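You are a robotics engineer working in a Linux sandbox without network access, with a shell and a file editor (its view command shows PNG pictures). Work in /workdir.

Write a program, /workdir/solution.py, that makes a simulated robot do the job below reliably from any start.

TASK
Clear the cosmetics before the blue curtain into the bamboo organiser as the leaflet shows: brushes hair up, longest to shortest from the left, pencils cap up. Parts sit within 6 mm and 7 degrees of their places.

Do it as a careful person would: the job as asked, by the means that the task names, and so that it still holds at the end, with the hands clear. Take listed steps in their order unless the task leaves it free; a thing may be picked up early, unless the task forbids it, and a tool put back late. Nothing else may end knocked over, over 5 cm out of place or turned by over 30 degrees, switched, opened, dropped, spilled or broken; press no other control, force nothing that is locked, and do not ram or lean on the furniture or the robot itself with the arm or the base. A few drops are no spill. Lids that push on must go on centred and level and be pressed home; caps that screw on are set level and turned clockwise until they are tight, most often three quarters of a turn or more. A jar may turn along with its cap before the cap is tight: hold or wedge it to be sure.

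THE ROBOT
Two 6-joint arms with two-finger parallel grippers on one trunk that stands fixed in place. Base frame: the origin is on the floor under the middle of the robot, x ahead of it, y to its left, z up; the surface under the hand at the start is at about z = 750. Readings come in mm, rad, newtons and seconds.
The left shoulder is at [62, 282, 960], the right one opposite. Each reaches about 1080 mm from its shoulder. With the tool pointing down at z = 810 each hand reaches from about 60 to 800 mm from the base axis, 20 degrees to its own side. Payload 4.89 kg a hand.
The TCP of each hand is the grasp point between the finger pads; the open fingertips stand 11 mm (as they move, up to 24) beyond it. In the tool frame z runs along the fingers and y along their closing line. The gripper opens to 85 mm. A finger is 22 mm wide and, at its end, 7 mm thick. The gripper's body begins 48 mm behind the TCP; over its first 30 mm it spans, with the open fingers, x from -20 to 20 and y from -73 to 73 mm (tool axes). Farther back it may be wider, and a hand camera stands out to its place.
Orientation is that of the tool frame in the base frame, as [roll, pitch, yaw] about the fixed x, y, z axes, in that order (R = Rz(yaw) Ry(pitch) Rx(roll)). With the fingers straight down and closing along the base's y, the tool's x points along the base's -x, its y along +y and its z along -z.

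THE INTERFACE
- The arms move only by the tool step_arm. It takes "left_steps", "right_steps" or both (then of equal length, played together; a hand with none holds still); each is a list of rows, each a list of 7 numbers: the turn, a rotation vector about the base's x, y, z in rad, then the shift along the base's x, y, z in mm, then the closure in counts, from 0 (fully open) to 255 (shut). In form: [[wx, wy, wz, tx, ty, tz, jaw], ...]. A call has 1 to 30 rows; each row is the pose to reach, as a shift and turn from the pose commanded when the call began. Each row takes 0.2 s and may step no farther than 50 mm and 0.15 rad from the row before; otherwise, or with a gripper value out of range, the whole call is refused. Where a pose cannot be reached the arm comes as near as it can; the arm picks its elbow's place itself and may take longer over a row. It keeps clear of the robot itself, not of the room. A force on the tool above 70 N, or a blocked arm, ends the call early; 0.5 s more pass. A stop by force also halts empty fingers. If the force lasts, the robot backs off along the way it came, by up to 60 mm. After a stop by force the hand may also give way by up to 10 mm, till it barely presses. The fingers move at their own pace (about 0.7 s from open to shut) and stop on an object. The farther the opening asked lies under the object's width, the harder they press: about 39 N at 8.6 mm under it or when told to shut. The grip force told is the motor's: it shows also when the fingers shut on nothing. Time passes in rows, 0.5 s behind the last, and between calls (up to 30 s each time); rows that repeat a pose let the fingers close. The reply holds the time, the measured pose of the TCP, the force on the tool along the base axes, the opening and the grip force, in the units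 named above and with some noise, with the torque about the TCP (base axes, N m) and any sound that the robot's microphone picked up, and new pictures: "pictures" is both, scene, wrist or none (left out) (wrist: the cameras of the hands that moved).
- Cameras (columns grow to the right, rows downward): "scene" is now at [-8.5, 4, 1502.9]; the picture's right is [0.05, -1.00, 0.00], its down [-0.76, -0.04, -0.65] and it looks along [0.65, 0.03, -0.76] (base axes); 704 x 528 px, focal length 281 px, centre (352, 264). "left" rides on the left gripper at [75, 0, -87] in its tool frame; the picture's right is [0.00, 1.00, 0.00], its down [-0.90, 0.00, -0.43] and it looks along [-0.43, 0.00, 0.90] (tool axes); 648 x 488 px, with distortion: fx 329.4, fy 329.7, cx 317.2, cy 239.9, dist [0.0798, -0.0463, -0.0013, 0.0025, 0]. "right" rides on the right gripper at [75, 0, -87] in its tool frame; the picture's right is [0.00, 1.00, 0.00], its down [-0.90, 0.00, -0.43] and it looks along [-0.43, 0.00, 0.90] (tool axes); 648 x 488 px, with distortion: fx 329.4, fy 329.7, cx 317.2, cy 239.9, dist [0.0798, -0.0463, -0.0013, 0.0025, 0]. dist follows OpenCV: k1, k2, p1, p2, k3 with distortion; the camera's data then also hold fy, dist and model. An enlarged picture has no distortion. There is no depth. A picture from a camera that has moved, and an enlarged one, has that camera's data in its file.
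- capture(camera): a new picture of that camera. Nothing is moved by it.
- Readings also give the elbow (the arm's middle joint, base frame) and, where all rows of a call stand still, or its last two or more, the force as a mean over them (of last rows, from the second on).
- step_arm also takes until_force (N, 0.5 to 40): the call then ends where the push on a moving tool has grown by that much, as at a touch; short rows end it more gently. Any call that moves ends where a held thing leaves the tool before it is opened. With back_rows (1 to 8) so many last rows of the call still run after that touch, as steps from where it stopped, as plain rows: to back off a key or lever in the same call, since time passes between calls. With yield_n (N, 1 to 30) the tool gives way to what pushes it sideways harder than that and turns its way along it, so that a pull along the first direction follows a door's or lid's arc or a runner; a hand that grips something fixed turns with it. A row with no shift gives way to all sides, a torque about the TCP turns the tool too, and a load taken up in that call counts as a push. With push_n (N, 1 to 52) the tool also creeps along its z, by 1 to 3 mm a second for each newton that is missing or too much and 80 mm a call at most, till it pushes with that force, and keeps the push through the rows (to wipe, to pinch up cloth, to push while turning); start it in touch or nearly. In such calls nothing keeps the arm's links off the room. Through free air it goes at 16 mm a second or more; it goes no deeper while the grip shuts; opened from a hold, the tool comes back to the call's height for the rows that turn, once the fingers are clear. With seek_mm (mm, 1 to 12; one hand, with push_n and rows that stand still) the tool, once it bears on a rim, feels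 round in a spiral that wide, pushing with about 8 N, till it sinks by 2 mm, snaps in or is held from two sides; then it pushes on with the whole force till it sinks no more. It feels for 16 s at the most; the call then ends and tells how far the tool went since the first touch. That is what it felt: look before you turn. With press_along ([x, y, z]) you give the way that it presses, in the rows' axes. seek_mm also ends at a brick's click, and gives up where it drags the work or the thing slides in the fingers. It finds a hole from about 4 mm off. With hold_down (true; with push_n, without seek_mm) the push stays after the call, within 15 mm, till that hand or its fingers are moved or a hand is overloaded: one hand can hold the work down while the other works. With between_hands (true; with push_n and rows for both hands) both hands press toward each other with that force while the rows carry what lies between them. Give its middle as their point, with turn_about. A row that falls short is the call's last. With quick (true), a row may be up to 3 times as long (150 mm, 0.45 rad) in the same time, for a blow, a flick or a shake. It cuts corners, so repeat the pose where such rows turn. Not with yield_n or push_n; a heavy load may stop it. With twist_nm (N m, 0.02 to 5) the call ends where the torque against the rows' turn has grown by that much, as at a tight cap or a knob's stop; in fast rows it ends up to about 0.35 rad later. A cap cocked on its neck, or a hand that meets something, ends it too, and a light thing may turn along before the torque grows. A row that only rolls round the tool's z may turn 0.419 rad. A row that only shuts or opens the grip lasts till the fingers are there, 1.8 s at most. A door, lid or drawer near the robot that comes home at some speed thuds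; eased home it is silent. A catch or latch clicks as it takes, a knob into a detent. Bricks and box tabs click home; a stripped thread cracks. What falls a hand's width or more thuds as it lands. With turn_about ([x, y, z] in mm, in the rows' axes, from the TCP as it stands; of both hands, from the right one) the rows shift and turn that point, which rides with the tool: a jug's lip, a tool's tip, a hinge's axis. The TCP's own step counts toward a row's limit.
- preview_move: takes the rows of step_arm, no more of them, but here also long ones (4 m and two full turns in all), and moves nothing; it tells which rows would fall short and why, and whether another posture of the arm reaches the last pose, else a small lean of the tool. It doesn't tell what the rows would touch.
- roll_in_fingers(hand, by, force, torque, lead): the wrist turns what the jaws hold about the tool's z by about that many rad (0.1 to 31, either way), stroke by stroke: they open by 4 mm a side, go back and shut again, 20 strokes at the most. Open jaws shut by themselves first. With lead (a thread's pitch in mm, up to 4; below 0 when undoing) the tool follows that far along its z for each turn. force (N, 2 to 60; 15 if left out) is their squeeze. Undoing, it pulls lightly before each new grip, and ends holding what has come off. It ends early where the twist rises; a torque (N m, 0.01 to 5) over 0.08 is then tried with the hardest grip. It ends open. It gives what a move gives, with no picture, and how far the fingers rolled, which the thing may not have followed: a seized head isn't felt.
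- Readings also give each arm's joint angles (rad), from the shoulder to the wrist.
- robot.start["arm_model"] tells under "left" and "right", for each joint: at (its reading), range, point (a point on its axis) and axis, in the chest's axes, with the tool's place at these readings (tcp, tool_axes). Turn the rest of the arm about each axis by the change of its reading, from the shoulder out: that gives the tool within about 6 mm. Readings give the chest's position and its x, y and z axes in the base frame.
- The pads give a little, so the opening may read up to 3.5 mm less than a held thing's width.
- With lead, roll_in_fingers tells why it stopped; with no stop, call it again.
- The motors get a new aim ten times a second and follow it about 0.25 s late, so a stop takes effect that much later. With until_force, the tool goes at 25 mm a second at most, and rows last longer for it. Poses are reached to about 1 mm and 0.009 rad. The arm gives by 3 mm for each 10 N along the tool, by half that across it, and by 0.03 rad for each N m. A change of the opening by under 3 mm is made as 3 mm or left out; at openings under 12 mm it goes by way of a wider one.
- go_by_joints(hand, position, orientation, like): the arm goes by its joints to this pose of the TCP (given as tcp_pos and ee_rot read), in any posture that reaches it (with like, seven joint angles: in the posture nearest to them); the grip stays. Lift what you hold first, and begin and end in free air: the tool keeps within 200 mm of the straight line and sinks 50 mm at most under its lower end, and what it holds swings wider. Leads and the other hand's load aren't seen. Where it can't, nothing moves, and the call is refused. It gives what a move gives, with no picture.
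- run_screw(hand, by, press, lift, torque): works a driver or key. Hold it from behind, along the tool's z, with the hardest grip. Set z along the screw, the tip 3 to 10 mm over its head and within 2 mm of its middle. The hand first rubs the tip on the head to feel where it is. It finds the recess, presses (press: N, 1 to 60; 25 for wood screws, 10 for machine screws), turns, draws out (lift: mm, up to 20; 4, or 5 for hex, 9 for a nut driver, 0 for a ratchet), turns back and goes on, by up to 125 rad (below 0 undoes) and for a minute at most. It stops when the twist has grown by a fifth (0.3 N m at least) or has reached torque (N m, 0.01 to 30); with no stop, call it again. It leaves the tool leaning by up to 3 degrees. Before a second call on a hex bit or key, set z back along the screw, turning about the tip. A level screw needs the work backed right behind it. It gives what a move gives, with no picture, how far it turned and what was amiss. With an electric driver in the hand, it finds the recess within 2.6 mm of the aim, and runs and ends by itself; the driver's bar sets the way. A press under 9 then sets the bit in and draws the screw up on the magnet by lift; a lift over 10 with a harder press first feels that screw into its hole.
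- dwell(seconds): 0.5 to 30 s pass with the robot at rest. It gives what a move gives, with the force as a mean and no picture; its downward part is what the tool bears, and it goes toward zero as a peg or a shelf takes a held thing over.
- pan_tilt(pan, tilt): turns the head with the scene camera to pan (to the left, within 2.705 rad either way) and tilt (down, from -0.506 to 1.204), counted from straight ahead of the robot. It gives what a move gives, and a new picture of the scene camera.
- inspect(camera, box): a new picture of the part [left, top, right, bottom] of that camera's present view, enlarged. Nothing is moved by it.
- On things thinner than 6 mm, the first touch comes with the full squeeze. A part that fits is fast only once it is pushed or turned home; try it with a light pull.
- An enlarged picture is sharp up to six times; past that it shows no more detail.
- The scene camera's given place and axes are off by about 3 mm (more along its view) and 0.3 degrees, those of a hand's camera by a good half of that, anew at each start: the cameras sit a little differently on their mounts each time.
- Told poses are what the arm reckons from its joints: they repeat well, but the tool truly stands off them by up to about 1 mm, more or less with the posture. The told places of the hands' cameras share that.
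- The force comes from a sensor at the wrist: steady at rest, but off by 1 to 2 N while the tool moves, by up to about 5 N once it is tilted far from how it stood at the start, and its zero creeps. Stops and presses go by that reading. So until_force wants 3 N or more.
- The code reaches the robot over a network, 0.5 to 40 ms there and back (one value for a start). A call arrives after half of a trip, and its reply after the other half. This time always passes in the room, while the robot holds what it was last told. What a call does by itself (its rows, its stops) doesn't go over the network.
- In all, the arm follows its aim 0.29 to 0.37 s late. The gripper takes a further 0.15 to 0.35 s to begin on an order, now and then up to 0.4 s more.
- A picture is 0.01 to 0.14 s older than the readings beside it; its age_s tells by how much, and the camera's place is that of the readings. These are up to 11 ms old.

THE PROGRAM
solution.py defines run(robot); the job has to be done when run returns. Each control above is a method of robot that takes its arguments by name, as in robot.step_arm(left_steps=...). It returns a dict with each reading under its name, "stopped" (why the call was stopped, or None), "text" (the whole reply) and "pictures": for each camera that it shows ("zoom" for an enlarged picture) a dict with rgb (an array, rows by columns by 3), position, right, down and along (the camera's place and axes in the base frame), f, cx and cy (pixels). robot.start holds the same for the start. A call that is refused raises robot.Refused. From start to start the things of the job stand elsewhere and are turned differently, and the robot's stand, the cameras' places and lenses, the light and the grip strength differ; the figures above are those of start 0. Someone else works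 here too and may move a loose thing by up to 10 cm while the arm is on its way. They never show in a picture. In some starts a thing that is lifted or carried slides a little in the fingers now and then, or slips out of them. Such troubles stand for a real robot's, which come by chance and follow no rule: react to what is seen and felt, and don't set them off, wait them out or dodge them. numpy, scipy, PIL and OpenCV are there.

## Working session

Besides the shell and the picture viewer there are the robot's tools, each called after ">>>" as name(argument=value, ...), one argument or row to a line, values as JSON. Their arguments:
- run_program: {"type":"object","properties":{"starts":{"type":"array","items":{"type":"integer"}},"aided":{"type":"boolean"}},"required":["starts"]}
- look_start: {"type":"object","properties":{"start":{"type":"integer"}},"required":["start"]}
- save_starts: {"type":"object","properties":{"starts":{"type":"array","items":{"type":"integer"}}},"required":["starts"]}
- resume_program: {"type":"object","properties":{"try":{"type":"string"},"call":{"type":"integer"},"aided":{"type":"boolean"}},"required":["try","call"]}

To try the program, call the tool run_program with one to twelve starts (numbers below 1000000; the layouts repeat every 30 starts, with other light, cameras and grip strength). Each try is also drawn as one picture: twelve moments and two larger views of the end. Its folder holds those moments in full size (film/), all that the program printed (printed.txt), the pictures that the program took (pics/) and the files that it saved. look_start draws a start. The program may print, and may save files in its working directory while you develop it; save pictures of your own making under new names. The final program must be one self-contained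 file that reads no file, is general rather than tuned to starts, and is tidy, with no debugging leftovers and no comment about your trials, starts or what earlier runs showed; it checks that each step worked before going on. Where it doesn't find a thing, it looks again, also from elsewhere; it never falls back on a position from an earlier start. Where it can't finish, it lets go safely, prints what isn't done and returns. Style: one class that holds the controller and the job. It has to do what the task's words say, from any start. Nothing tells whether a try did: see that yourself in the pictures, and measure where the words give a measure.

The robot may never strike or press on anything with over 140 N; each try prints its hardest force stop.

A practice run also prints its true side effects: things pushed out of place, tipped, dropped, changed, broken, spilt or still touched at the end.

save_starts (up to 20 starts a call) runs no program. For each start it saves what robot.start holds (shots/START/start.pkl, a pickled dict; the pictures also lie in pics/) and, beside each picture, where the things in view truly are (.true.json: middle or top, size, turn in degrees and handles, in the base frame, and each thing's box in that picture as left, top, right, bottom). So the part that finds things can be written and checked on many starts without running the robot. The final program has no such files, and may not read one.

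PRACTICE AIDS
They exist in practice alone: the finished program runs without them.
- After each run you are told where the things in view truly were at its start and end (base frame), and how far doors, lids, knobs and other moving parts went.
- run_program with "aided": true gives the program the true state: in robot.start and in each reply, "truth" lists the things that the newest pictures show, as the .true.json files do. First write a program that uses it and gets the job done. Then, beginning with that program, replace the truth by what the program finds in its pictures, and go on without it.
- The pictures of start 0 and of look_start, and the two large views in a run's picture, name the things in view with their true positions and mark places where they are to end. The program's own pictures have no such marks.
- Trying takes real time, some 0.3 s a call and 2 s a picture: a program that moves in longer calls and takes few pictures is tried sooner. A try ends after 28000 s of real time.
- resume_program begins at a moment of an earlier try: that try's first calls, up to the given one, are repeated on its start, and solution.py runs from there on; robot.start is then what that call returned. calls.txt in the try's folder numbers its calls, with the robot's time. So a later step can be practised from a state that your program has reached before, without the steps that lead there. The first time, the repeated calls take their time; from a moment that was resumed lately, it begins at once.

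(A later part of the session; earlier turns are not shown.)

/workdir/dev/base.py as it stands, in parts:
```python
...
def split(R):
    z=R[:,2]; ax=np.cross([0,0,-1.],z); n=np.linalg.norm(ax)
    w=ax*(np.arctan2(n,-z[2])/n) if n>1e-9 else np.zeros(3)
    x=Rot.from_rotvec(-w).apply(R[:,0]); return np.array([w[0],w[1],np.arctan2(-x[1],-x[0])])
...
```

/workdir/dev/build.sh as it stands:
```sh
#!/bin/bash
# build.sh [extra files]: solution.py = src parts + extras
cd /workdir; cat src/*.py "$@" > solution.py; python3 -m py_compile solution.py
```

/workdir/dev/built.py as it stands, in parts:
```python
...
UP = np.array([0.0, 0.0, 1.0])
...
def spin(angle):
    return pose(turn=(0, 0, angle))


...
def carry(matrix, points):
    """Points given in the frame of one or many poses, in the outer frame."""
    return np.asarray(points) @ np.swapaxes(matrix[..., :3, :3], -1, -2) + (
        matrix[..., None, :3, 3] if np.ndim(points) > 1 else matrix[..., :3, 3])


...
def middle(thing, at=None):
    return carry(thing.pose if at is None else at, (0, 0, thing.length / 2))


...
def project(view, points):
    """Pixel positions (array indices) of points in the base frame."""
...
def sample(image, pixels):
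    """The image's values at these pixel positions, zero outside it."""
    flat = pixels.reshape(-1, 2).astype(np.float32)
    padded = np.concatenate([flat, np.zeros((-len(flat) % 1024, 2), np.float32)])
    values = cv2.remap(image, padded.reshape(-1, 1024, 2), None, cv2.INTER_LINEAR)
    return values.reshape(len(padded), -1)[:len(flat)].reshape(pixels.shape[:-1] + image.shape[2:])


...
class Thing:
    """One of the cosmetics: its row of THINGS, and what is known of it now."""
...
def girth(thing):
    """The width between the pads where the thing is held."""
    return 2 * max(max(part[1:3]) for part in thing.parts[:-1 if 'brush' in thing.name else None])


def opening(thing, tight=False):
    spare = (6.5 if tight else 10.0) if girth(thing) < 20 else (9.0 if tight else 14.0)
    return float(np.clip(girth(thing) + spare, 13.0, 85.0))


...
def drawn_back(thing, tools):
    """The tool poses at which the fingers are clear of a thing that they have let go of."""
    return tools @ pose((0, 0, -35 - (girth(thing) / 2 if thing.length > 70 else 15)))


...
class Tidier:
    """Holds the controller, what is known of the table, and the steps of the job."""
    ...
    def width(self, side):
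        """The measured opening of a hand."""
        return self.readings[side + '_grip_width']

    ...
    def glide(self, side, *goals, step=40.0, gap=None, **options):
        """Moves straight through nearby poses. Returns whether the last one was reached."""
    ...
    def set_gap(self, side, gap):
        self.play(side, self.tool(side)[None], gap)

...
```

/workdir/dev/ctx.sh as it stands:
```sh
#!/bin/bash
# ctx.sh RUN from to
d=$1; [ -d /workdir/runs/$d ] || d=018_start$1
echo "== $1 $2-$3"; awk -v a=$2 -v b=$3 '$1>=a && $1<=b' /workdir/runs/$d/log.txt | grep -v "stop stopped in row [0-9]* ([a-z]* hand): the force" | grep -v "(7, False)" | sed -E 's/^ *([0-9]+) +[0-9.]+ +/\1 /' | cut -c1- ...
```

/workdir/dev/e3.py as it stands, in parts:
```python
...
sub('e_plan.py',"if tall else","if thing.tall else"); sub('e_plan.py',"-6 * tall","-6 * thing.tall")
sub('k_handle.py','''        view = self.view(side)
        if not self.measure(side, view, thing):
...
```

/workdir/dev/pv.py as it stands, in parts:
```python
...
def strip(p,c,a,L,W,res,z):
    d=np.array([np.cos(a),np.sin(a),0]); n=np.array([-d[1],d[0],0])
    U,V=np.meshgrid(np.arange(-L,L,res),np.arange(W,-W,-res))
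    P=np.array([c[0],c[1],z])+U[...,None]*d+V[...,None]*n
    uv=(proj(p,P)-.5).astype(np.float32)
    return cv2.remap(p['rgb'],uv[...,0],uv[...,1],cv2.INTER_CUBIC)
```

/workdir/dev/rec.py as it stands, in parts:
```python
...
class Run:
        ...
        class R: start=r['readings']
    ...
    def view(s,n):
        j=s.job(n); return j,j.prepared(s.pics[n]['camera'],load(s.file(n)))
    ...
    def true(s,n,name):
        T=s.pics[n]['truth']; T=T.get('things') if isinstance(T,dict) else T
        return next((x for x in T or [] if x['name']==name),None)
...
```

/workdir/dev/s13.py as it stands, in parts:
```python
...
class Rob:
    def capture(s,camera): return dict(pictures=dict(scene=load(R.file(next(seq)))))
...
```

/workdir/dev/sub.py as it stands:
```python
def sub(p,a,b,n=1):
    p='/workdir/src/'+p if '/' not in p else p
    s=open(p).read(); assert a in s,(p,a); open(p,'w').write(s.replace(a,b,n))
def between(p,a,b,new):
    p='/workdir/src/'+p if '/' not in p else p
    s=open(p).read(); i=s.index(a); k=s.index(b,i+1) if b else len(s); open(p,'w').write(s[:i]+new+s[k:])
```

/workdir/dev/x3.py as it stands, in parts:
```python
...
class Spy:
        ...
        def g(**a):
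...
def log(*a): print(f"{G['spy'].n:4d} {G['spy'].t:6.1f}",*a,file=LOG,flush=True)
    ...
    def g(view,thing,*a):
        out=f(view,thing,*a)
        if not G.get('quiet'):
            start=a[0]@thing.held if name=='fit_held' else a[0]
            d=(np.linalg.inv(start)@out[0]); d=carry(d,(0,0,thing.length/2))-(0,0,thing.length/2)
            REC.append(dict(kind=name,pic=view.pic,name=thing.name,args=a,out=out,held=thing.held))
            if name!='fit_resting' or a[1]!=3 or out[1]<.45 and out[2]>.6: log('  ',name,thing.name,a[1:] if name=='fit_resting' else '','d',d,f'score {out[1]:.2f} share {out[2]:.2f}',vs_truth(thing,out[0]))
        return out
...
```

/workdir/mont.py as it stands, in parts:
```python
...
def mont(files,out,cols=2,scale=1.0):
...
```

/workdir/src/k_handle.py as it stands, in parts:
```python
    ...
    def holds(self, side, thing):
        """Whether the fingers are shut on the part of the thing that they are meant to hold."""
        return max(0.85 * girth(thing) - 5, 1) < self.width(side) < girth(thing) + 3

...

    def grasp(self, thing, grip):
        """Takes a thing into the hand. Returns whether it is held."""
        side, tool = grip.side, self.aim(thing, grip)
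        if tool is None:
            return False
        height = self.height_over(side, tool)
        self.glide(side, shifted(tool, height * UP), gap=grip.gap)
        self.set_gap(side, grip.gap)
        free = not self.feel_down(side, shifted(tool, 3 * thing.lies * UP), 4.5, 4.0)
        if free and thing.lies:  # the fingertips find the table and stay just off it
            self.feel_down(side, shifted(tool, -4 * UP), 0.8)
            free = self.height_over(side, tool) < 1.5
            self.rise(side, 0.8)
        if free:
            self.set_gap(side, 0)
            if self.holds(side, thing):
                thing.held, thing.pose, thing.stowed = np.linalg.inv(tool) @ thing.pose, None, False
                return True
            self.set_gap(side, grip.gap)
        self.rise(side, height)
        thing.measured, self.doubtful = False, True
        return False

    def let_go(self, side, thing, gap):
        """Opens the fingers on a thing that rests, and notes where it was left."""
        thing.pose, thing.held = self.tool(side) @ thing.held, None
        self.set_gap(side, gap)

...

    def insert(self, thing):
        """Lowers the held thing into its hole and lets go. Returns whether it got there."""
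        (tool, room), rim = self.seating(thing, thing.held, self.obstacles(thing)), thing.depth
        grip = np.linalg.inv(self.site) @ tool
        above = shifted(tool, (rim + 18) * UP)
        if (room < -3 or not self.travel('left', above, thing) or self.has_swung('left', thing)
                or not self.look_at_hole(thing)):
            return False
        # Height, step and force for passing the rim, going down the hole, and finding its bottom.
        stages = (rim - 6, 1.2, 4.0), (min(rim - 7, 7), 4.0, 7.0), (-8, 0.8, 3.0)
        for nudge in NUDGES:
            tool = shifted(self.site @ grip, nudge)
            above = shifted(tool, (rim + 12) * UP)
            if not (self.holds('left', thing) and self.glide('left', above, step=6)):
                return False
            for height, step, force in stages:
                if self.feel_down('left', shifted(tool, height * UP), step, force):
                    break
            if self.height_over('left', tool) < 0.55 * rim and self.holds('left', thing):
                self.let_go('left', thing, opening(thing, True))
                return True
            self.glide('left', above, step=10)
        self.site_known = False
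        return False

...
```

```bash
cd /workdir/dev; export OMP_NUM_THREADS=1; cat > m7.py <<'EOF'
from rec import *
import re
for d in sorted(glob.glob('/workdir/runs/02[0-9]_*')+glob.glob('/workdir/runs/03[1-9]_*')):
    try: R=Run(d)
    except Exception: continue
    L=open(d+'/log.txt').read().split('\n')
    G=[(i,l) for i,l in enumerate(L) if 'GRASP lip balm True' in l]
    if not G: continue
    i,l=G[-1]; n=int(l.split()[0]); w=l.split()[-2]
    plan=[x for x in L[:i] if 'PLAN' in x][-1]; st=re.findall(r'array\(\[(.*?)\]',plan)[0].split(',')[3:5]; gap=re.findall(r'gap (\d+)',plan)[0]
    seq=[]
    for k,r in R.pics.items():
        x=R.true(k,'lip balm')
        if k>n and x and x['tilt']<10:
            y=(x['yaw']+45)%90-45
            if not seq or seq[-1]!=y: seq.append(y)
    fit=[r for r in R.rec if r['kind']=='fit_resting' and r['name']=='lip balm' and r['pic']<=n][-1]; x=R.true(fit['pic'],'lip balm'); t=Thing('lip balm')
    e=np.array(x['centre'])-middle(t,fit['out'][0]); side=e@np.cross(UP,fit['out'][0][:3,2])
    wh=[R.pics[k]['readings']['left_grip_width'] for k in R.pics if k>n][:1]
    print(d[-12:],w,wh,'gap',gap,[round(float(s)) for s in st],'side %.1f'%side,seq)
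EOF
python3 m7.py | awk '{print}' | sort -k2,2n | cut -c1-110
```

```text
022_start122 13.4 [13.4] gap 24 [60, -28] side -0.0 [-1.0, 0.0]
/020_start80 13.5 [13.5] gap 24 [-30, -38] side -0.2 [3.0]
/020_start84 13.5 [13.5] gap 24 [-90, -47] side 0.3 [0.0]
/020_start93 13.5 [13.5] gap 24 [0, -28] side 0.7 [2.0]
/020_start99 13.5 [13.5] gap 24 [34, -28] side 0.1 [1.0, 0.0]
/022_start99 13.5 [13.5] gap 24 [34, -28] side 0.2 [0.0]
022_start125 13.5 [13.5] gap 24 [0, -28] side 0.1 [-1.0]
025_start155 13.5 [13.5] gap 24 [0, -28] side 0.0 [0.0]
025_start158 13.5 [13.5] gap 24 [10, -28] side 0.9 [0.0]
025_start161 13.5 [13.5] gap 24 [0, -28] side -0.4 [0.0]
028_start200 13.5 [13.5] gap 24 [-30, -38] side -0.3 [0.0]
028_start203 13.5 [13.5] gap 24 [34, -28] side -0.0 [-1.0, 0.0]
031_start240 13.5 [13.5] gap 24 [-30, -38] side -0.4 [0.0]
031_start241 13.5 [13.5] gap 24 [90, -28] side -0.3 [0.0]
031_start242 13.5 [13.5] gap 24 [60, -28] side -0.5 [0.0]
/020_start81 13.6 [13.6] gap 24 [-90, -28] side 0.6 [0.0]
/020_start86 13.6 [13.6] gap 24 [0, -28] side 0.2 [0.0]
/020_start90 13.6 [13.6] gap 24 [-30, -38] side -0.7 [-2.0, -1.0]
/020_start94 13.6 [13.6] gap 24 [-23, -28] side -0.0 [0.0]
/022_start81 13.6 [13.6] gap 24 [-90, -28] side 0.3 [0.0]
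020_start102 13.6 [13.6] gap 24 [-30, -38] side 0.3 [1.0]
022_start136 13.6 [13.6] gap 24 [-6, -28] side 0.2 [0.0]
022_start139 13.6 [13.6] gap 24 [0, -28] side -1.4 [-1.0]
022_start145 13.6 [13.6] gap 24 [-60, -57] side -0.0 [0.0]
022_start147 13.6 [13.6] gap 24 [-60, -57] side 0.6 [0.0]
025_start150 13.6 [13.6] gap 24 [-30, -38] side 0.8 [0.0]
025_start151 13.6 [13.6] gap 24 [90, -28] side 0.6 [1.0]
025_start152 13.6 [13.6] gap 24 [60, -28] side -0.8 [-1.0]
025_start153 13.6 [13.6] gap 24 [0, -28] side -0.1 [0.0]
025_start154 13.6 [13.6] gap 24 [-24, -28] side 0.0 [0.0]
025_start157 13.6 [13.6] gap 24 [0, -28] side 0.6 [0.0]
025_start159 13.6 [13.6] gap 24 [34, -28] side 0.6 [0.0]
025_start160 13.6 [13.6] gap 24 [0, -28] side -0.5 [0.0]
028_start192 13.6 [13.6] gap 24 [-30, -38] side -0.1 [0.0, 1.0]
028_start193 13.6 [13.6] gap 24 [-60, -57] side -0.4 [0.0]
028_start196 13.6 [13.6] gap 24 [-6, -28] side -0.7 [1.0]
028_start198 13.6 [13.6] gap 24 [0, -28] side -0.3 [0.0]
028_start202 13.6 [13.6] gap 24 [0, -28] side -1.5 [0.0]
029_start193 13.6 [13.6] gap 24 [-60, -57] side 0.3 [0.0]
029_start196 13.6 [13.6] gap 24 [-6, -28] side -0.7 [-1.0, 0.0]
029_start210 13.6 [13.6] gap 24 [-30, -38] side 0.2 [0.0]
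029_start234 13.6 [13.6] gap 24 [-90, -47] side 0.6 [0.0]
029_start235 13.6 [13.6] gap 24 [-60, -57] side -0.5 [0.0]
029_start236 13.6 [13.6] gap 24 [0, -28] side -0.8 [1.0, 0.0]
029_start238 13.6 [13.6] gap 24 [0, -28] side -0.3 [1.0]
031_start152 13.6 [13.6] gap 24 [60, -28] side -0.1 [0.0]
/020_start83 13.7 [13.7] gap 24 [34, -28] side -1.4 [0.0]
/020_start89 13.7 [13.7] gap 24 [0, -28] side 1.0 [1.0]
020_start105 13.7 [13.7] gap 24 [-60, -47] side 0.4 [0.0]
022_start121 13.7 [13.7] gap 24 [90, -28] side -0.2 [0.0]
022_start133 13.7 [13.7] gap 24 [-60, -57] side 0.6 [1.0]
022_start142 13.7 [13.7] gap 24 [0, -28] side 0.4 [0.0]
022_start148 13.7 [13.7] gap 24 [0, -28] side 0.4 [0.0]
028_start194 13.7 [13.7] gap 24 [8, -28] side -0.4 [0.0]
028_start197 13.7 [13.7] gap 24 [0, -28] side 0.2 [0.0]
029_start213 13.7 [13.7] gap 24 [0, -28] side -1.4 [0.0]
029_start237 13.7 [13.7] gap 24 [-60, -57] side -0.0 [0.0]
029_start239 13.7 [13.7] gap 24 [0, -28] side -0.9 [0.0, -12.0, -11.0]
031_start237 13.7 [13.7] gap 24 [-60, -57] side 0.2 [0.0]
028_start201 14.0 [14.0] gap 24 [-90, -28] side 1.4 [-4.0]
025_start156 14.4 [14.4] gap 24 [29, -28] side -0.8 [-13.0, -12.0]
028_start195 14.4 [14.4] gap 24 [-60, -47] side 1.4 [10.0, 9.0]
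031_start239 14.4 [14.4] gap 24 [0, -28] side -0.5 [-14.0, -13.0]
028_start199 14.5 [14.5] gap 24 [0, -28] side -1.1 [9.0, 8.0]
```

```bash
cd /workdir; grep -h "GRASP foundation bottle True" runs/02[5-9]*/log.txt runs/031*/log.txt | awk '{print ($(NF-1)>30&&$(NF-1)<38)?$(NF-1):$NF}' | sort -n | uniq -c | tr '\n' ' '; python3 - <<'EOF'
import sys; sys.path.append('/workdir/dev')
from sub import *
sub('k_handle.py',"""        if free:
            self.set_gap(side, 0)
            if self.holds(side, thing):""","""        if free:
            self.shut_on(side, thing)
            if self.holds(side, thing):""")
sub('k_handle.py',"""    def grasp(self, thing, grip):""",'''    def shut_on(self, side, thing):
        """Shuts the fingers, and does so anew while a square thing is caught by its edges."""
        self.set_gap(side, 0)
        for spare in 4, 6, 8:
            if thing.square and self.width(side) > girth(thing) + 0.05:
                self.set_gap(side, self.width(side) + spare)
                self.set_gap(side, 0)

    def grasp(self, thing, grip):''')
EOF
```

```text
      3 33.8       5 33.9      32 34.0       6 34.1 
```

```bash
cd /workdir; python3 - <<'EOF'
import sys; sys.path.append('/workdir/dev')
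from sub import *
between('k_handle.py',"    def shut_on(self, side, thing):","    def grasp(self, thing, grip):",'''    def shut_on(self, thing, grip):
        """Shuts the fingers, and does so anew while a square thing is caught by its edges."""
        self.set_gap(grip.side, 0)
        for _ in range(3):
            if thing.square and self.width(grip.side) > girth(thing) + 0.15:
                self.set_gap(grip.side, grip.gap)
                self.set_gap(grip.side, 0)

''')
sub('k_handle.py',"self.shut_on(side, thing)","self.shut_on(thing, grip)")
EOF
dev/build.sh dev/x3.py; grep -n "GRASP lip balm" runs/031_start239/log.txt runs/025_start156/log.txt runs/028_start19[59]/log.txt; sed -n 355,366p runs/031_start239/calls.txt | cut -c1-150
```

```text
runs/031_start239/log.txt:282: 347  596.0 GRASP lip balm True w 13.7 25.2
runs/031_start239/log.txt:295: 363  620.8 GRASP lip balm True w 14.4 25.2
runs/025_start156/log.txt:263: 303  528.8 GRASP lip balm True w 13.7 24.7
runs/025_start156/log.txt:282: 321  554.8 GRASP lip balm True w 14.4 24.7
runs/028_start195/log.txt:254: 286  474.3 GRASP lip balm True w 13.6 85.2
runs/028_start195/log.txt:266: 301  501.0 GRASP lip balm True w 14.4 85.2
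runs/028_start199/log.txt:255: 280  485.3 GRASP lip balm True w 13.6 24.8
runs/028_start199/log.txt:267: 295  510.5 GRASP lip balm True w 14.5 24.8
355 610.4 s step_arm
356 610.4 s capture
357 610.5 s inspect
358 612.1 s step_arm
359 612.9 s step_arm
360 616.6 s step_arm
361 618.7 s step_arm
362 619.6 s step_arm
363 620.8 s step_arm
364 626.2 s step_arm
365 627.4 s step_arm
366 627.4 s capture
```

```bash
cd /workdir; cat > dev/x8.py <<'EOF'


def run(robot):
    j = Tidier(robot); j.gap['left'] = 24
    for k in range(4):
        j.set_gap('left', 0); print('shut', j.width('left'))
        j.set_gap('left', 23.8)
EOF
dev/build.sh dev/x8.py
```

```text
(no output)
```

>>> resume_program(
  try="031_start239",
  call=362,
  aided=true,
)

```text
start 239: the program ran to its end; ended at 630 s after 8 calls; force stops 0; side effects: none; picture: runs/032_start239/film.png
truly, at the start (base frame, mm): bamboo organiser middle [612.0, 315.0, 783.0], turned -90.0 degrees; face cream jar middle [757.0, -136.0, 770.0], turned -71.0 degrees; cleansing balm jar middle [757.0, -210.0, 767.0], turned -91.0 degrees; face powder jar middle [577.0, -412.0, 769.0], turned -100.0 degrees; foundation bottle middle [742.0, -68.0, 777.0], turned -84.0 degrees; toner bottle middle [785.0, -473.0, 827.0], turned -34.0 degrees; lotion pump bottle middle [781.0, -389.0, 822.0], turned -90.0 degrees; lip balm middle [649.0, -15.0, 757.0], turned -174.0 degrees; eyeliner pen middle [579.0, -163.0, 754.0], turned -52.0 degrees; eyebrow pencil middle [682.0, 112.0, 755.0], turned 58.0 degrees; lip liner middle [621.0, -60.0, 754.0], turned -173.0 degrees; powder brush middle [671.0, -156.0, 757.0], turned 117.0 degrees; eyeliner brush middle [654.0, 33.0, 753.0], turned -37.0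 degrees; eyebrow brush middle [699.0, -31.0, 756.0], turned -85.0 degrees; blush brush middle [727.0, -327.0, 757.0], turned 165.0 degrees; lip brush middle [616.0, -308.0, 753.0], turned 152.0 degrees
truly, at the end (base frame, mm): bamboo organiser middle [612.0, 315.0, 783.0], turned -90.0 degrees; face cream jar middle [757.0, -136.0, 770.0], turned -71.0 degrees; cleansing balm jar middle [757.0, -210.0, 767.0], turned -91.0 degrees; face powder jar middle [577.0, -412.0, 769.0], turned -100.0 degrees; foundation bottle middle [742.0, -68.0, 777.0], turned -84.0 degrees; toner bottle middle [785.0, -473.0, 827.0], turned -34.0 degrees; lotion pump bottle middle [781.0, -389.0, 822.0], turned -90.0 degrees; lip balm middle [579.0, -4.0, 757.0], turned 90.0 degrees; eyeliner pen middle [579.0, -163.0, 754.0], turned -52.0 degrees; eyebrow pencil middle [682.0, 112.0, 755.0], turned 58.0 degrees; lip liner middle [621.0, -60.0, 754.0], turned -173.0 degrees; powder brush middle [694.0, 321.0, 847.0], turned -180.0 degrees; eyeliner brush middle [692.0, 287.0, 842.0], turned -170.0 degrees; eyebrow brush middle [689.0, 256.0, 841.0], turned 178.0 degrees; blush brush middle [689.0, 225.0, 837.0], turned -150.0 degrees; lip brush middle [687.0, 192.0, 831.0], turned -150.0 degrees
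shut 14.4
shut 14.4
shut 14.4
shut 14.4
```

```bash
cd /workdir/dev; export OMP_NUM_THREADS=1; python3 rec.py 031_start239 341 357 366; cd ..; dev/ctx.sh 031_start239 340 366 170; dev/ctx.sh 025_start156 296 322 170
```

```text
== 031_start239 340-366
340 fit_resting lip balm (8, False) d [-0.   0.   1.1] score 0.88 share 1.00 true-est [-2.6 -0.8  0. ] tilt 90 yaw -174.0
341 fit_resting lip balm (1.5, False) d [-0.  -0.2 -0.4] score 0.83 share 1.00 true-est [-2.3 -0.5  0. ] tilt 90 yaw -174.0
344 feel (4.5, 4.0) False left to go [ 0.1  0.2 -0.4] F [0.5 0.5 0.2]
345 feel (0.8,) True left to go [-0.   0.1  2.7] F [ 1.  -0.4  0.8]
347 GRASP lip balm True w 13.7 25.2
349 feel (5.0, 6.0) False left to go [-0.4  0.1 -0.3] F [ 1.1 -0.1 -0.1]
350 feel (2.5, 4.0) False left to go [-0.2  0.   0. ] F [ 0.3  0.  -0.1]
351 feel (0.8,) True left to go [ 0.4 -0.3  5. ] F [0.5 0.  0.6]
354 LAY_DOWN lip balm None w 23.8 25.2
354 PLAN lip balm -> ('lip balm', 'left', 'room 8.0 gap 24', array([614.4,  -4.9, 777.2,   0. , -28.5,   0. ]), None) 0.1s
356 fit_resting lip balm (8, False) d [-0.   0.9  0.5] score 0.85 share 1.00 true-est [-2.5 -0.   0. ] tilt 90 yaw 90.0
357 fit_resting lip balm (1.5, False) d [ 0.   0.5 -0.1] score 0.63 share 1.00 true-est [-2.4 -0.5  0. ] tilt 90 yaw 90.0
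360 feel (4.5, 4.0) False left to go [-0.   0.  -0.6] F [0.9 1.7 0.8]
361 feel (0.8,) True left to go [-0.   0.   2.8] F [0.8 1.5 1.3]
363 GRASP lip balm True w 14.4 25.2
365 feel (5.0, 6.0) False left to go [ 0.7 -0.2  0.3] F [-0.9 -1.7 -0.3]
366 organiser [-0.7 -0.5  0. ] yaw 1.7 sup 0.84 [611.1 314.6  -0.4]
== 025_start156 296-322
296 fit_resting lip balm (8, False) d [-0.  -0.3 -0. ] score 0.88 share 1.00 true-est [-1.8 -1.3  0. ] tilt 90 yaw -155.0
297 fit_resting lip balm (1.5, False) d [-0.  -0.4 -0.1] score 0.83 share 1.00 true-est [-1.8 -0.9  0. ] tilt 90 yaw -155.0
300 feel (4.5, 4.0) False left to go [ 0.3  0.  -0. ] F [-0.7 -0.2 -0.4]
301 feel (0.8,) True left to go [ 0.3 -0.2  2.9] F [-1.1 -0.5  0.2]
303 GRASP lip balm True w 13.7 24.7
304 stop stopped in row 5 (left hand): the held thing left the tool; the comman [] [683.8 250.  835.5] [ 0.  -0.2 -0.5] 0.0
304 INSERT lip balm False w 0.0 24.7
305 LOSE lip balm
305 LAY_DOWN lip balm None w 0.0 24.7
305 PUT_ASIDE lip balm None w 0.0 24.7
309 search 1 found ['lip balm'] missing []
311 fit_resting lip balm (8, True) d [ 0.   0.7 -0.5] score 0.88 share 1.00 true-est [-1.3 -1.8  0. ] tilt 90 yaw 119.0
312 fit_resting lip balm (1.5, False) d [ 0.  -0.5  0.2] score 0.63 share 1.00 true-est [-1.7 -1.5  0. ] tilt 90 yaw 119.0
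312 cap_evidence lip balm 3.63
312 SURVEY  None w 85.1 24.7
312 PLAN lip balm -> ('lip balm', 'left', 'room 6.6 gap 24', array([672.6, 212.4, 777.2,  29. , -28.5,   0. ]), None) 0.1s
314 fit_resting lip balm (8, False) d [0.  0.9 0.1] score 0.84 share 1.00 true-est [-1.3 -2.4  0. ] tilt 90 yaw 119.0
315 fit_resting lip balm (1.5, False) d [-0.  -0.6 -0.3] score 0.71 share 1.00 true-est [-1.4 -1.7  0. ] tilt 90 yaw 119.0
318 feel (4.5, 4.0) False left to go [-0.3 -0.  -0.8] F [-0.5 -0.5 -0.2]
319 feel (0.8,) True left to go [0.  0.1 3.1] F [-1.1 -0.4  0.6]
321 GRASP lip balm True w 14.4 24.7
```

View /workdir/pics/a.png

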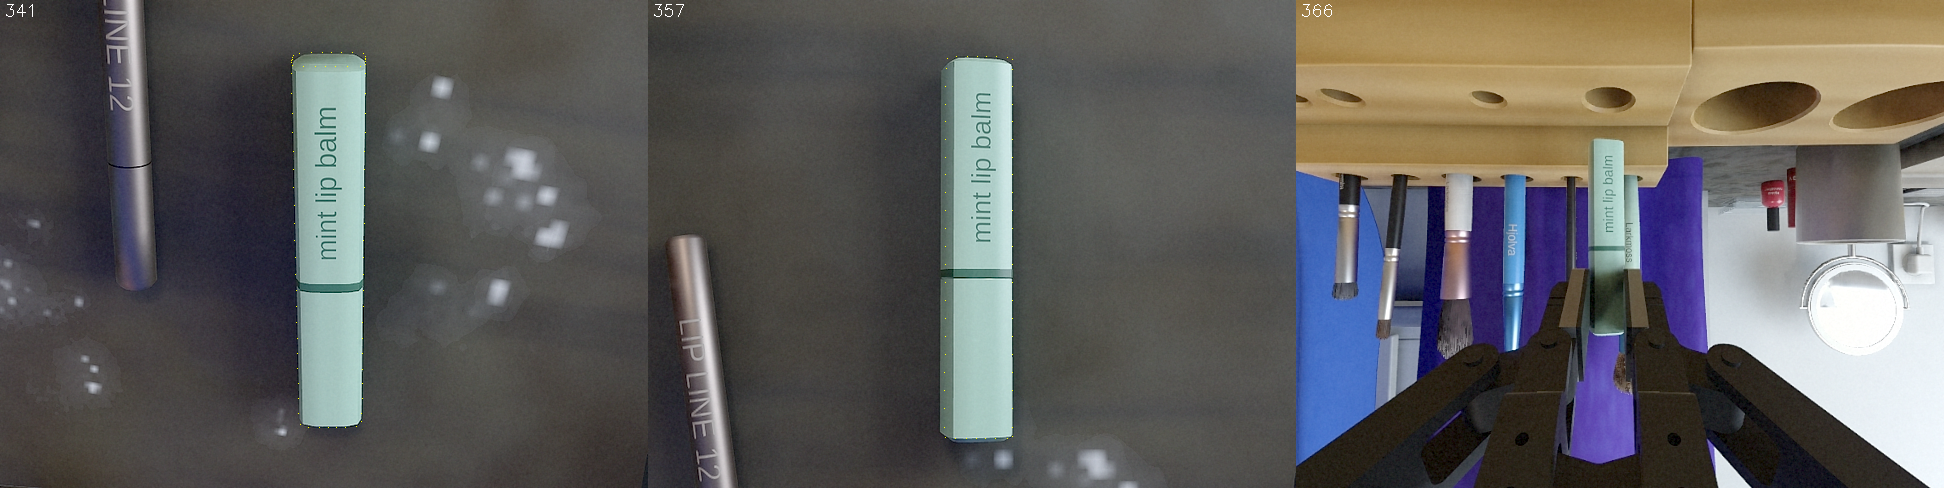

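```bash
cd /workdir/dev; export OMP_NUM_THREADS=1; cat > m8.py <<'EOF'
from rec import *
import matplotlib
EOF
cat > m8.py <<'EOF'
from rec import *
cases=[('031_start239',-13),('025_start156',-12),('028_start195',9),('028_start199',8),('028_start201',-4),('031_start237',0),('031_start240',0),('031_start241',0)]
ims=[]
for run,true in cases:
    R=Run(run); n=int([l for l in open(R.dir+'/log.txt') if 'GRASP lip balm True' in l][-1].split()[0])
    fit=[r for r in R.rec if r['kind']=='fit_resting' and r['name']=='lip balm' and r['pic']<=n][-1]; j,v=R.view(fit['pic']); t=j.by['lip balm']; at=fit['out'][0]
    across=np.arange(-9,9.1,.2)
    pts=[[(0,y,s) for s in np.arange(4,74,.2)] for y in across]
    px=project(v,carry(at,pts)); strip=sample(v.log,px).mean(2)
    prof=np.median(strip,1); g=np.abs(np.gradient(prof))
    print(run,n,true,np.round(100*g[10:-10]).astype(int).tolist(), at[:3,0])
    im=np.clip((strip-strip.max()+1)*255,0,255).astype(np.uint8); ims.append(cv2.cvtColor(cv2.resize(im,None,fx=2,fy=2),cv2.COLOR_GRAY2BGR))
mont(ims,'/workdir/pics/a.png',2)
EOF
python3 m8.py
```

```text
031_start239 363 -13 [3, 3, 3, 2, 2, 2, 3, 12, 24, 19, 6, 1, 1, 1, 1, 1, 1, 1, 0, 1, 1, 1, 0, 0, 0, 0, 0, 0, 1, 1, 0, 0, 0, 0, 0, 0, 0, 0, 0, 0, 0, 0, 0, 0, 0, 0, 0, 1, 1, 0, 1, 1, 1, 1, 2, 2, 2, 2, 2, 2, 1, 1, 1, 0, 0, 0, 0, 6, 23, 51, 57] [ 0. -0. -1.]
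025_start156 321 -12 [7, 7, 7, 5, 4, 7, 15, 22, 16, 6, 2, 1, 1, 1, 1, 1, 1, 1, 1, 1, 1, 1, 1, 1, 1, 1, 1, 1, 1, 0, 0, 0, 0, 0, 0, 0, 0, 0, 0, 0, 0, 0, 0, 0, 0, 0, 0, 0, 0, 0, 1, 1, 1, 1, 1, 2, 2, 2, 2, 1, 1, 1, 1, 0, 0, 1, 6, 16, 31, 43, 36] [ 0.  0. -1.]
028_start195 301 9 [47, 25, 6, 1, 1, 1, 1, 1, 1, 1, 1, 1, 2, 2, 2, 1, 1, 0, 1, 1, 1, 0, 0, 0, 0, 0, 0, 0, 0, 0, 0, 0, 0, 0, 0, 0, 0, 0, 0, 0, 0, 0, 0, 0, 0, 0, 0, 0, 0, 0, 0, 0, 0, 0, 0, 0, 0, 0, 1, 5, 8, 5, 2, 1, 1, 1, 2, 3, 4, 4, 3] [ 0. -0. -1.]
028_start199 295 8 [7, 2, 1, 1, 1, 1, 1, 1, 1, 1, 1, 1, 1, 1, 1, 1, 1, 1, 0, 1, 0, 0, 1, 1, 0, 0, 0, 0, 0, 0, 0, 0, 0, 0, 1, 2, 1, 1, 1, 1, 1, 1, 1, 1, 1, 1, 1, 0, 1, 1, 1, 1, 1, 1, 1, 1, 0, 1, 1, 1, 0, 0, 1, 1, 1, 2, 2, 2, 1, 6, 22] [ 0.  0. -1.]
028_start201 324 -4 [31, 24, 11, 4, 3, 3, 4, 5, 6, 3, 0, 1, 1, 0, 1, 0, 0, 0, 0, 0, 0, 1, 1, 1, 1, 1, 1, 1, 0, 1, 2, 1, 0, 1, 1, 0, 0, 0, 0, 0, 0, 0, 0, 0, 0, 0, 1, 1, 1, 0, 1, 1, 1, 1, 1, 1, 1, 1, 1, 1, 1, 1, 1, 1, 1, 1, 1, 5, 18, 35, 46] [-0. -0. -1.]
031_start237 288 0 [31, 20, 11, 14, 16, 9, 3, 0, 0, 0, 0, 0, 0, 0, 0, 0, 0, 0, 0, 0, 0, 0, 0, 0, 0, 0, 0, 0, 0, 0, 0, 0, 0, 0, 0, 0, 0, 0, 0, 0, 0, 0, 0, 1, 0, 0, 0, 0, 0, 0, 0, 0, 0, 0, 0, 0, 0, 0, 0, 0, 0, 0, 0, 1, 5, 11, 12, 8, 12, 24, 26] [ 0. -0. -1.]
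031_start240 286 0 [25, 17, 13, 16, 15, 9, 3, 1, 1, 1, 1, 1, 1, 0, 0, 0, 0, 0, 0, 0, 0, 0, 0, 0, 0, 1, 0, 0, 0, 0, 0, 0, 0, 0, 0, 0, 0, 0, 0, 0, 0, 0, 1, 1, 0, 0, 0, 0, 0, 0, 0, 0, 0, 0, 0, 0, 0, 0, 0, 0, 0, 0, 0, 1, 3, 5, 5, 6, 13, 28, 39] [ 0. -0. -1.]
031_start241 311 0 [34, 23, 16, 27, 34, 21, 7, 1, 1, 1, 1, 1, 1, 1, 1, 1, 1, 1, 1, 1, 1, 0, 1, 1, 1, 0, 0, 0, 0, 0, 0, 0, 0, 0, 0, 0, 0, 0, 0, 0, 0, 0, 0, 0, 0, 0, 0, 1, 1, 1, 0, 1, 1, 1, 1, 2, 2, 2, 2, 2, 1, 1, 1, 1, 5, 9, 9, 6, 14, 32, 37] [-0.  0. -1.]
```

View /workdir/pics/a.png

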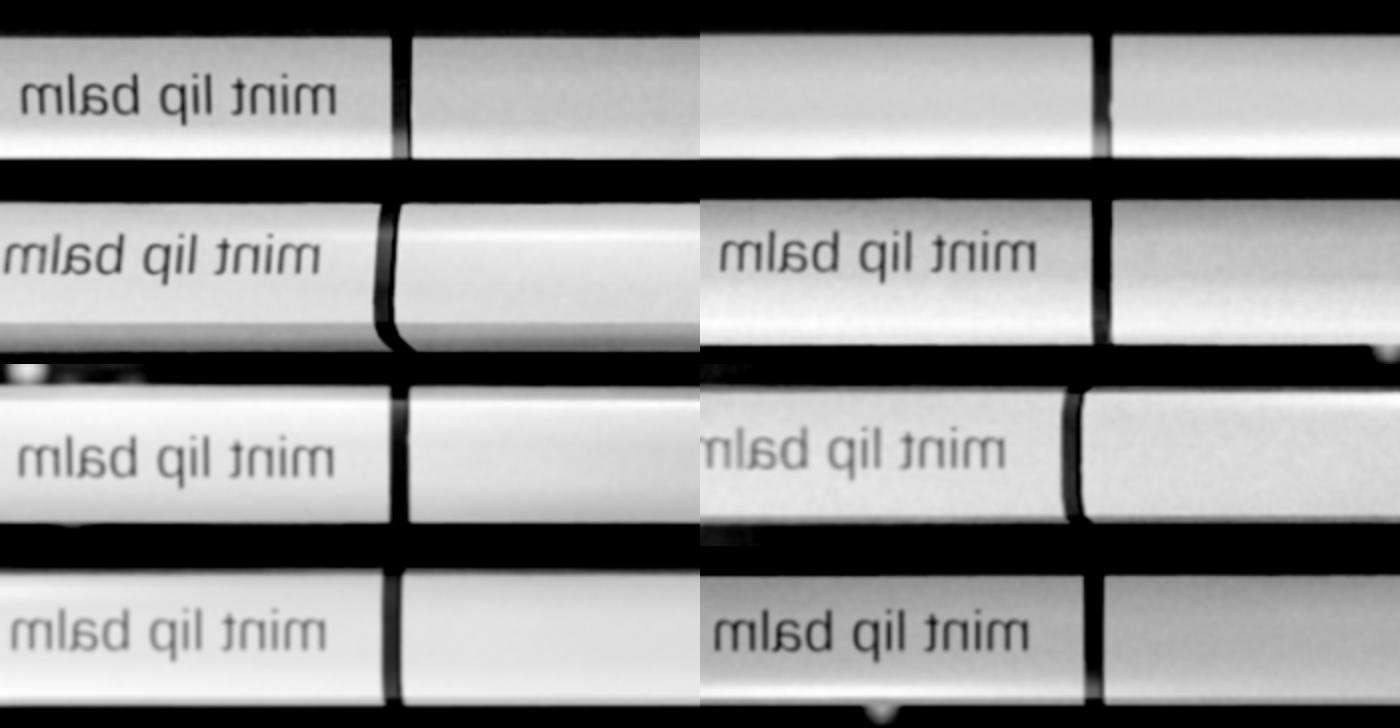

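```bash
cd /workdir; python3 - <<'EOF'
import sys; sys.path.append('/workdir/dev')
from sub import *
between('k_handle.py',"    def shut_on(self, thing, grip):","    def grasp(self, thing, grip):",'')
sub('k_handle.py',"self.shut_on(thing, grip)","self.set_gap(side, 0)")
sub('k_handle.py',"""    def insert(self, thing):""",'''    def by_edges(self, thing):
        """Whether the left hand holds a square thing askew, by its edges."""
        return thing.square and self.width('left') > girth(thing) + 0.35

    def square_up(self, thing):
        """Feels for the faces of a square thing that stands askew in its hole, and turns it."""
        tool, gap = self.tool('left'), opening(thing, True)
        self.set_gap('left', gap)
        for turn in 0.2, -0.2:
            self.glide('left', tool @ thing.held @ spin(turn) @ np.linalg.inv(thing.held))
            self.set_gap('left', 0)
            if not self.by_edges(thing):
                break
            self.set_gap('left', gap)
        self.glide('left', tool)

    def insert(self, thing):''')
sub('k_handle.py',"""                self.let_go('left', thing, opening(thing, True))
""","""                if self.by_edges(thing):
                    self.square_up(thing)
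                self.let_go('left', thing, opening(thing, True))
""")
EOF
cd dev; cat > m9.py <<'EOF'
from rec import *
for run in ('031_start239','028_start195'):
    R=Run(run); rel=[r for r in R.rec if r['kind']=='release' and r['name']=='lip balm'][-1]
    print(run,rel['n'],(np.linalg.inv(rel['tool'])@rel['pose']).round(5).tolist())
EOF
python3 m9.py
```

```text
031_start239 371 [[-0.47943, 0.0, -0.87758, 52.70279], [0.00104, 1.0, -0.00057, 0.06159], [0.87758, -0.00119, -0.47943, 51.7082], [0.0, 0.0, 0.0, 1.0]]
028_start195 309 [[-0.73793, 0.0, -0.67488, 40.49255], [0.0, 1.0, 0.0, -0.0], [0.67488, 0.0, -0.73793, 71.16859], [0.0, 0.0, 0.0, 1.0]]
```

```bash
cd /workdir; cat > dev/x8.py <<'EOF'


def run(robot):
    j = Tidier(robot); j.gap['left'] = 0
    t = next(t for t in j.things if t.name == 'lip balm')
    a = [[-0.47943, 0.0, -0.87758, 52.70279], [0.00104, 1.0, -0.00057, 0.06159], [0.87758, -0.00119, -0.47943, 51.7082], [0.0, 0.0, 0.0, 1.0]]
    b = [[-0.73793, 0.0, -0.67488, 40.49255], [0.0, 1.0, 0.0, -0.0], [0.67488, 0.0, -0.73793, 71.16859], [0.0, 0.0, 0.0, 1.0]]
    t.held = np.array(a if j.tool('left')[2, 2] > -0.6 else b)
    print(j.width('left'), j.by_edges(t), (j.tool('left') @ t.held)[:3, 2:])
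    sg = j.set_gap
    def s(*a): sg(*a); print(a, j.width('left'), j.readings['left_contact_force'])
    j.set_gap = s
    j.square_up(t); j.let_go('left', t, opening(t, True))
    j.glide('left', drawn_back(t, j.tool('left')), step=12)
    print([(x['yaw'], x['centre']) for x in robot.capture(camera='left')['truth'] if x['name'] == 'lip balm'])
EOF
dev/build.sh dev/x8.py
```

```text
(no output)
```

>>> resume_program(
  try="031_start239",
  call=370,
  aided=true,
)

```text
start 239: the program ran to its end; ended at 649 s after 10 calls; force stops 0; side effects: none; picture: runs/033_start239/film.png
truly, at the start (base frame, mm): bamboo organiser middle [612.0, 315.0, 783.0], turned -90.0 degrees; face cream jar middle [757.0, -136.0, 770.0], turned -71.0 degrees; cleansing balm jar middle [757.0, -210.0, 767.0], turned -91.0 degrees; face powder jar middle [577.0, -412.0, 769.0], turned -100.0 degrees; foundation bottle middle [742.0, -68.0, 777.0], turned -84.0 degrees; toner bottle middle [785.0, -473.0, 827.0], turned -34.0 degrees; lotion pump bottle middle [781.0, -389.0, 822.0], turned -90.0 degrees; lip balm middle [649.0, -15.0, 757.0], turned -174.0 degrees; eyeliner pen middle [579.0, -163.0, 754.0], turned -52.0 degrees; eyebrow pencil middle [682.0, 112.0, 755.0], turned 58.0 degrees; lip liner middle [621.0, -60.0, 754.0], turned -173.0 degrees; powder brush middle [671.0, -156.0, 757.0], turned 117.0 degrees; eyeliner brush middle [654.0, 33.0, 753.0], turned -37.0 degrees; eyebrow brush middle [699.0, -31.0, 756.0], turned -85.0 degrees; blush brush middle [727.0, -327.0, 757.0], turned 165.0 degrees; lip brush middle [616.0, -308.0, 753.0], turned 152.0 degrees
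truly, at the end (base frame, mm): bamboo organiser middle [612.0, 315.0, 783.0], turned -90.0 degrees; face cream jar middle [757.0, -136.0, 770.0], turned -71.0 degrees; cleansing balm jar middle [757.0, -210.0, 767.0], turned -91.0 degrees; face powder jar middle [577.0, -412.0, 769.0], turned -100.0 degrees; foundation bottle middle [742.0, -68.0, 777.0], turned -84.0 degrees; toner bottle middle [785.0, -473.0, 827.0], turned -34.0 degrees; lotion pump bottle middle [781.0, -389.0, 822.0], turned -90.0 degrees; lip balm middle [640.0, 309.0, 792.0], turned 178.0 degrees; eyeliner pen middle [579.0, -163.0, 754.0], turned -52.0 degrees; eyebrow pencil middle [682.0, 112.0, 755.0], turned 58.0 degrees; lip liner middle [621.0, -60.0, 754.0], turned -173.0 degrees; powder brush middle [694.0, 321.0, 847.0], turned -180.0 degrees; eyeliner brush middle [692.0, 287.0, 842.0], turned -170.0 degrees; eyebrow brush middle [689.0, 256.0, 841.0], turned 178.0 degrees; blush brush middle [689.0, 225.0, 837.0], turned -150.0 degrees; lip brush middle [687.0, 192.0, 831.0], turned -150.0 degrees
truly, parts that move: pencil drawer slides from 0 (shut) to 190 (open) mm: 68 at the start, 68 to 68 on the way, 68 at the end
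14.4 True [[-1.20321451e-03  6.37896017e+02]
 [-1.81491121e-03  3.10427817e+02]
 [ 9.99997682e-01  7.56383137e+02]]
('left', 20.3) 20.5 [-0.3, -2.0, -0.3]
('left', 0) 14.8 [-0.9, -1.4, -0.3]
('left', 20.3) 20.9 [-1.1, -1.3, -0.2]
('left', 0) 13.7 [-0.7, -2.0, -0.4]
('left', 20.3) 20.2 [-0.6, -1.8, -0.6]
[(178.0, [640.0, 309.0, 792.0])]
```

>>> resume_program(
  try="028_start195",
  call=308,
  aided=true,
)

```text
start 195: the program ran to its end; ended at 525 s after 7 calls; force stops 0; side effects: none; picture: runs/034_start195/film.png
truly, at the start (base frame, mm): bamboo organiser middle [563.0, 417.0, 783.0], turned -90.0 degrees; face cream jar middle [710.0, -26.0, 770.0], turned -76.0 degrees; cleansing balm jar middle [705.0, -100.0, 767.0], turned -95.0 degrees; face powder jar middle [559.0, -344.0, 769.0], turned 22.0 degrees; foundation bottle middle [692.0, 32.0, 777.0], turned -84.0 degrees; toner bottle middle [693.0, -309.0, 827.0], turned 177.0 degrees; lotion pump bottle middle [668.0, -392.0, 822.0], turned 1.0 degrees; lip balm middle [599.0, 85.0, 757.0], turned -174.0 degrees; eyeliner pen middle [525.0, -25.0, 754.0], turned -48.0 degrees; eyebrow pencil middle [632.0, 212.0, 755.0], turned 58.0 degrees; lip liner middle [571.0, 40.0, 754.0], turned -173.0 degrees; powder brush middle [618.0, -51.0, 757.0], turned 120.0 degrees; eyeliner brush middle [604.0, 133.0, 753.0], turned -37.0 degrees; eyebrow brush middle [649.0, 69.0, 756.0], turned -85.0 degrees; blush brush middle [618.0, -201.0, 757.0], turned 155.0 degrees; lip brush middle [595.0, -217.0, 753.0], turned 153.0 degrees
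truly, at the end (base frame, mm): bamboo organiser middle [563.0, 417.0, 783.0], turned -90.0 degrees; face cream jar middle [710.0, -26.0, 770.0], turned -76.0 degrees; cleansing balm jar middle [705.0, -100.0, 767.0], turned -95.0 degrees; face powder jar middle [559.0, -344.0, 769.0], turned 22.0 degrees; foundation bottle middle [692.0, 32.0, 777.0], turned -84.0 degrees; toner bottle middle [693.0, -309.0, 827.0], turned 177.0 degrees; lotion pump bottle middle [668.0, -392.0, 822.0], turned 1.0 degrees; lip balm middle [588.0, 412.0, 792.0], turned 179.0 degrees; eyeliner pen middle [525.0, -25.0, 754.0], turned -48.0 degrees; eyebrow pencil middle [632.0, 212.0, 755.0], turned 58.0 degrees; lip liner middle [571.0, 40.0, 754.0], turned -173.0 degrees; powder brush middle [644.0, 423.0, 847.0], turned -180.0 degrees; eyeliner brush middle [641.0, 396.0, 842.0], turned -161.0 degrees; eyebrow brush middle [639.0, 359.0, 841.0], turned -180.0 degrees; blush brush middle [639.0, 328.0, 837.0], turned -139.0 degrees; lip brush middle [643.0, 297.0, 831.0], turned -150.0 degrees
14.4 True [[2.76412420e-03 5.86928715e+02]
 [6.36468467e-03 4.11042517e+02]
 [9.99977775e-01 7.56906529e+02]]
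('left', 20.3) 20.4 [1.5, -0.6, 1.6]
('left', 0) 13.6 [0.9, -0.2, 2.2]
('left', 20.3) 20.0 [1.5, -1.3, 1.6]
[(179.0, [588.0, 412.0, 792.0])]
```

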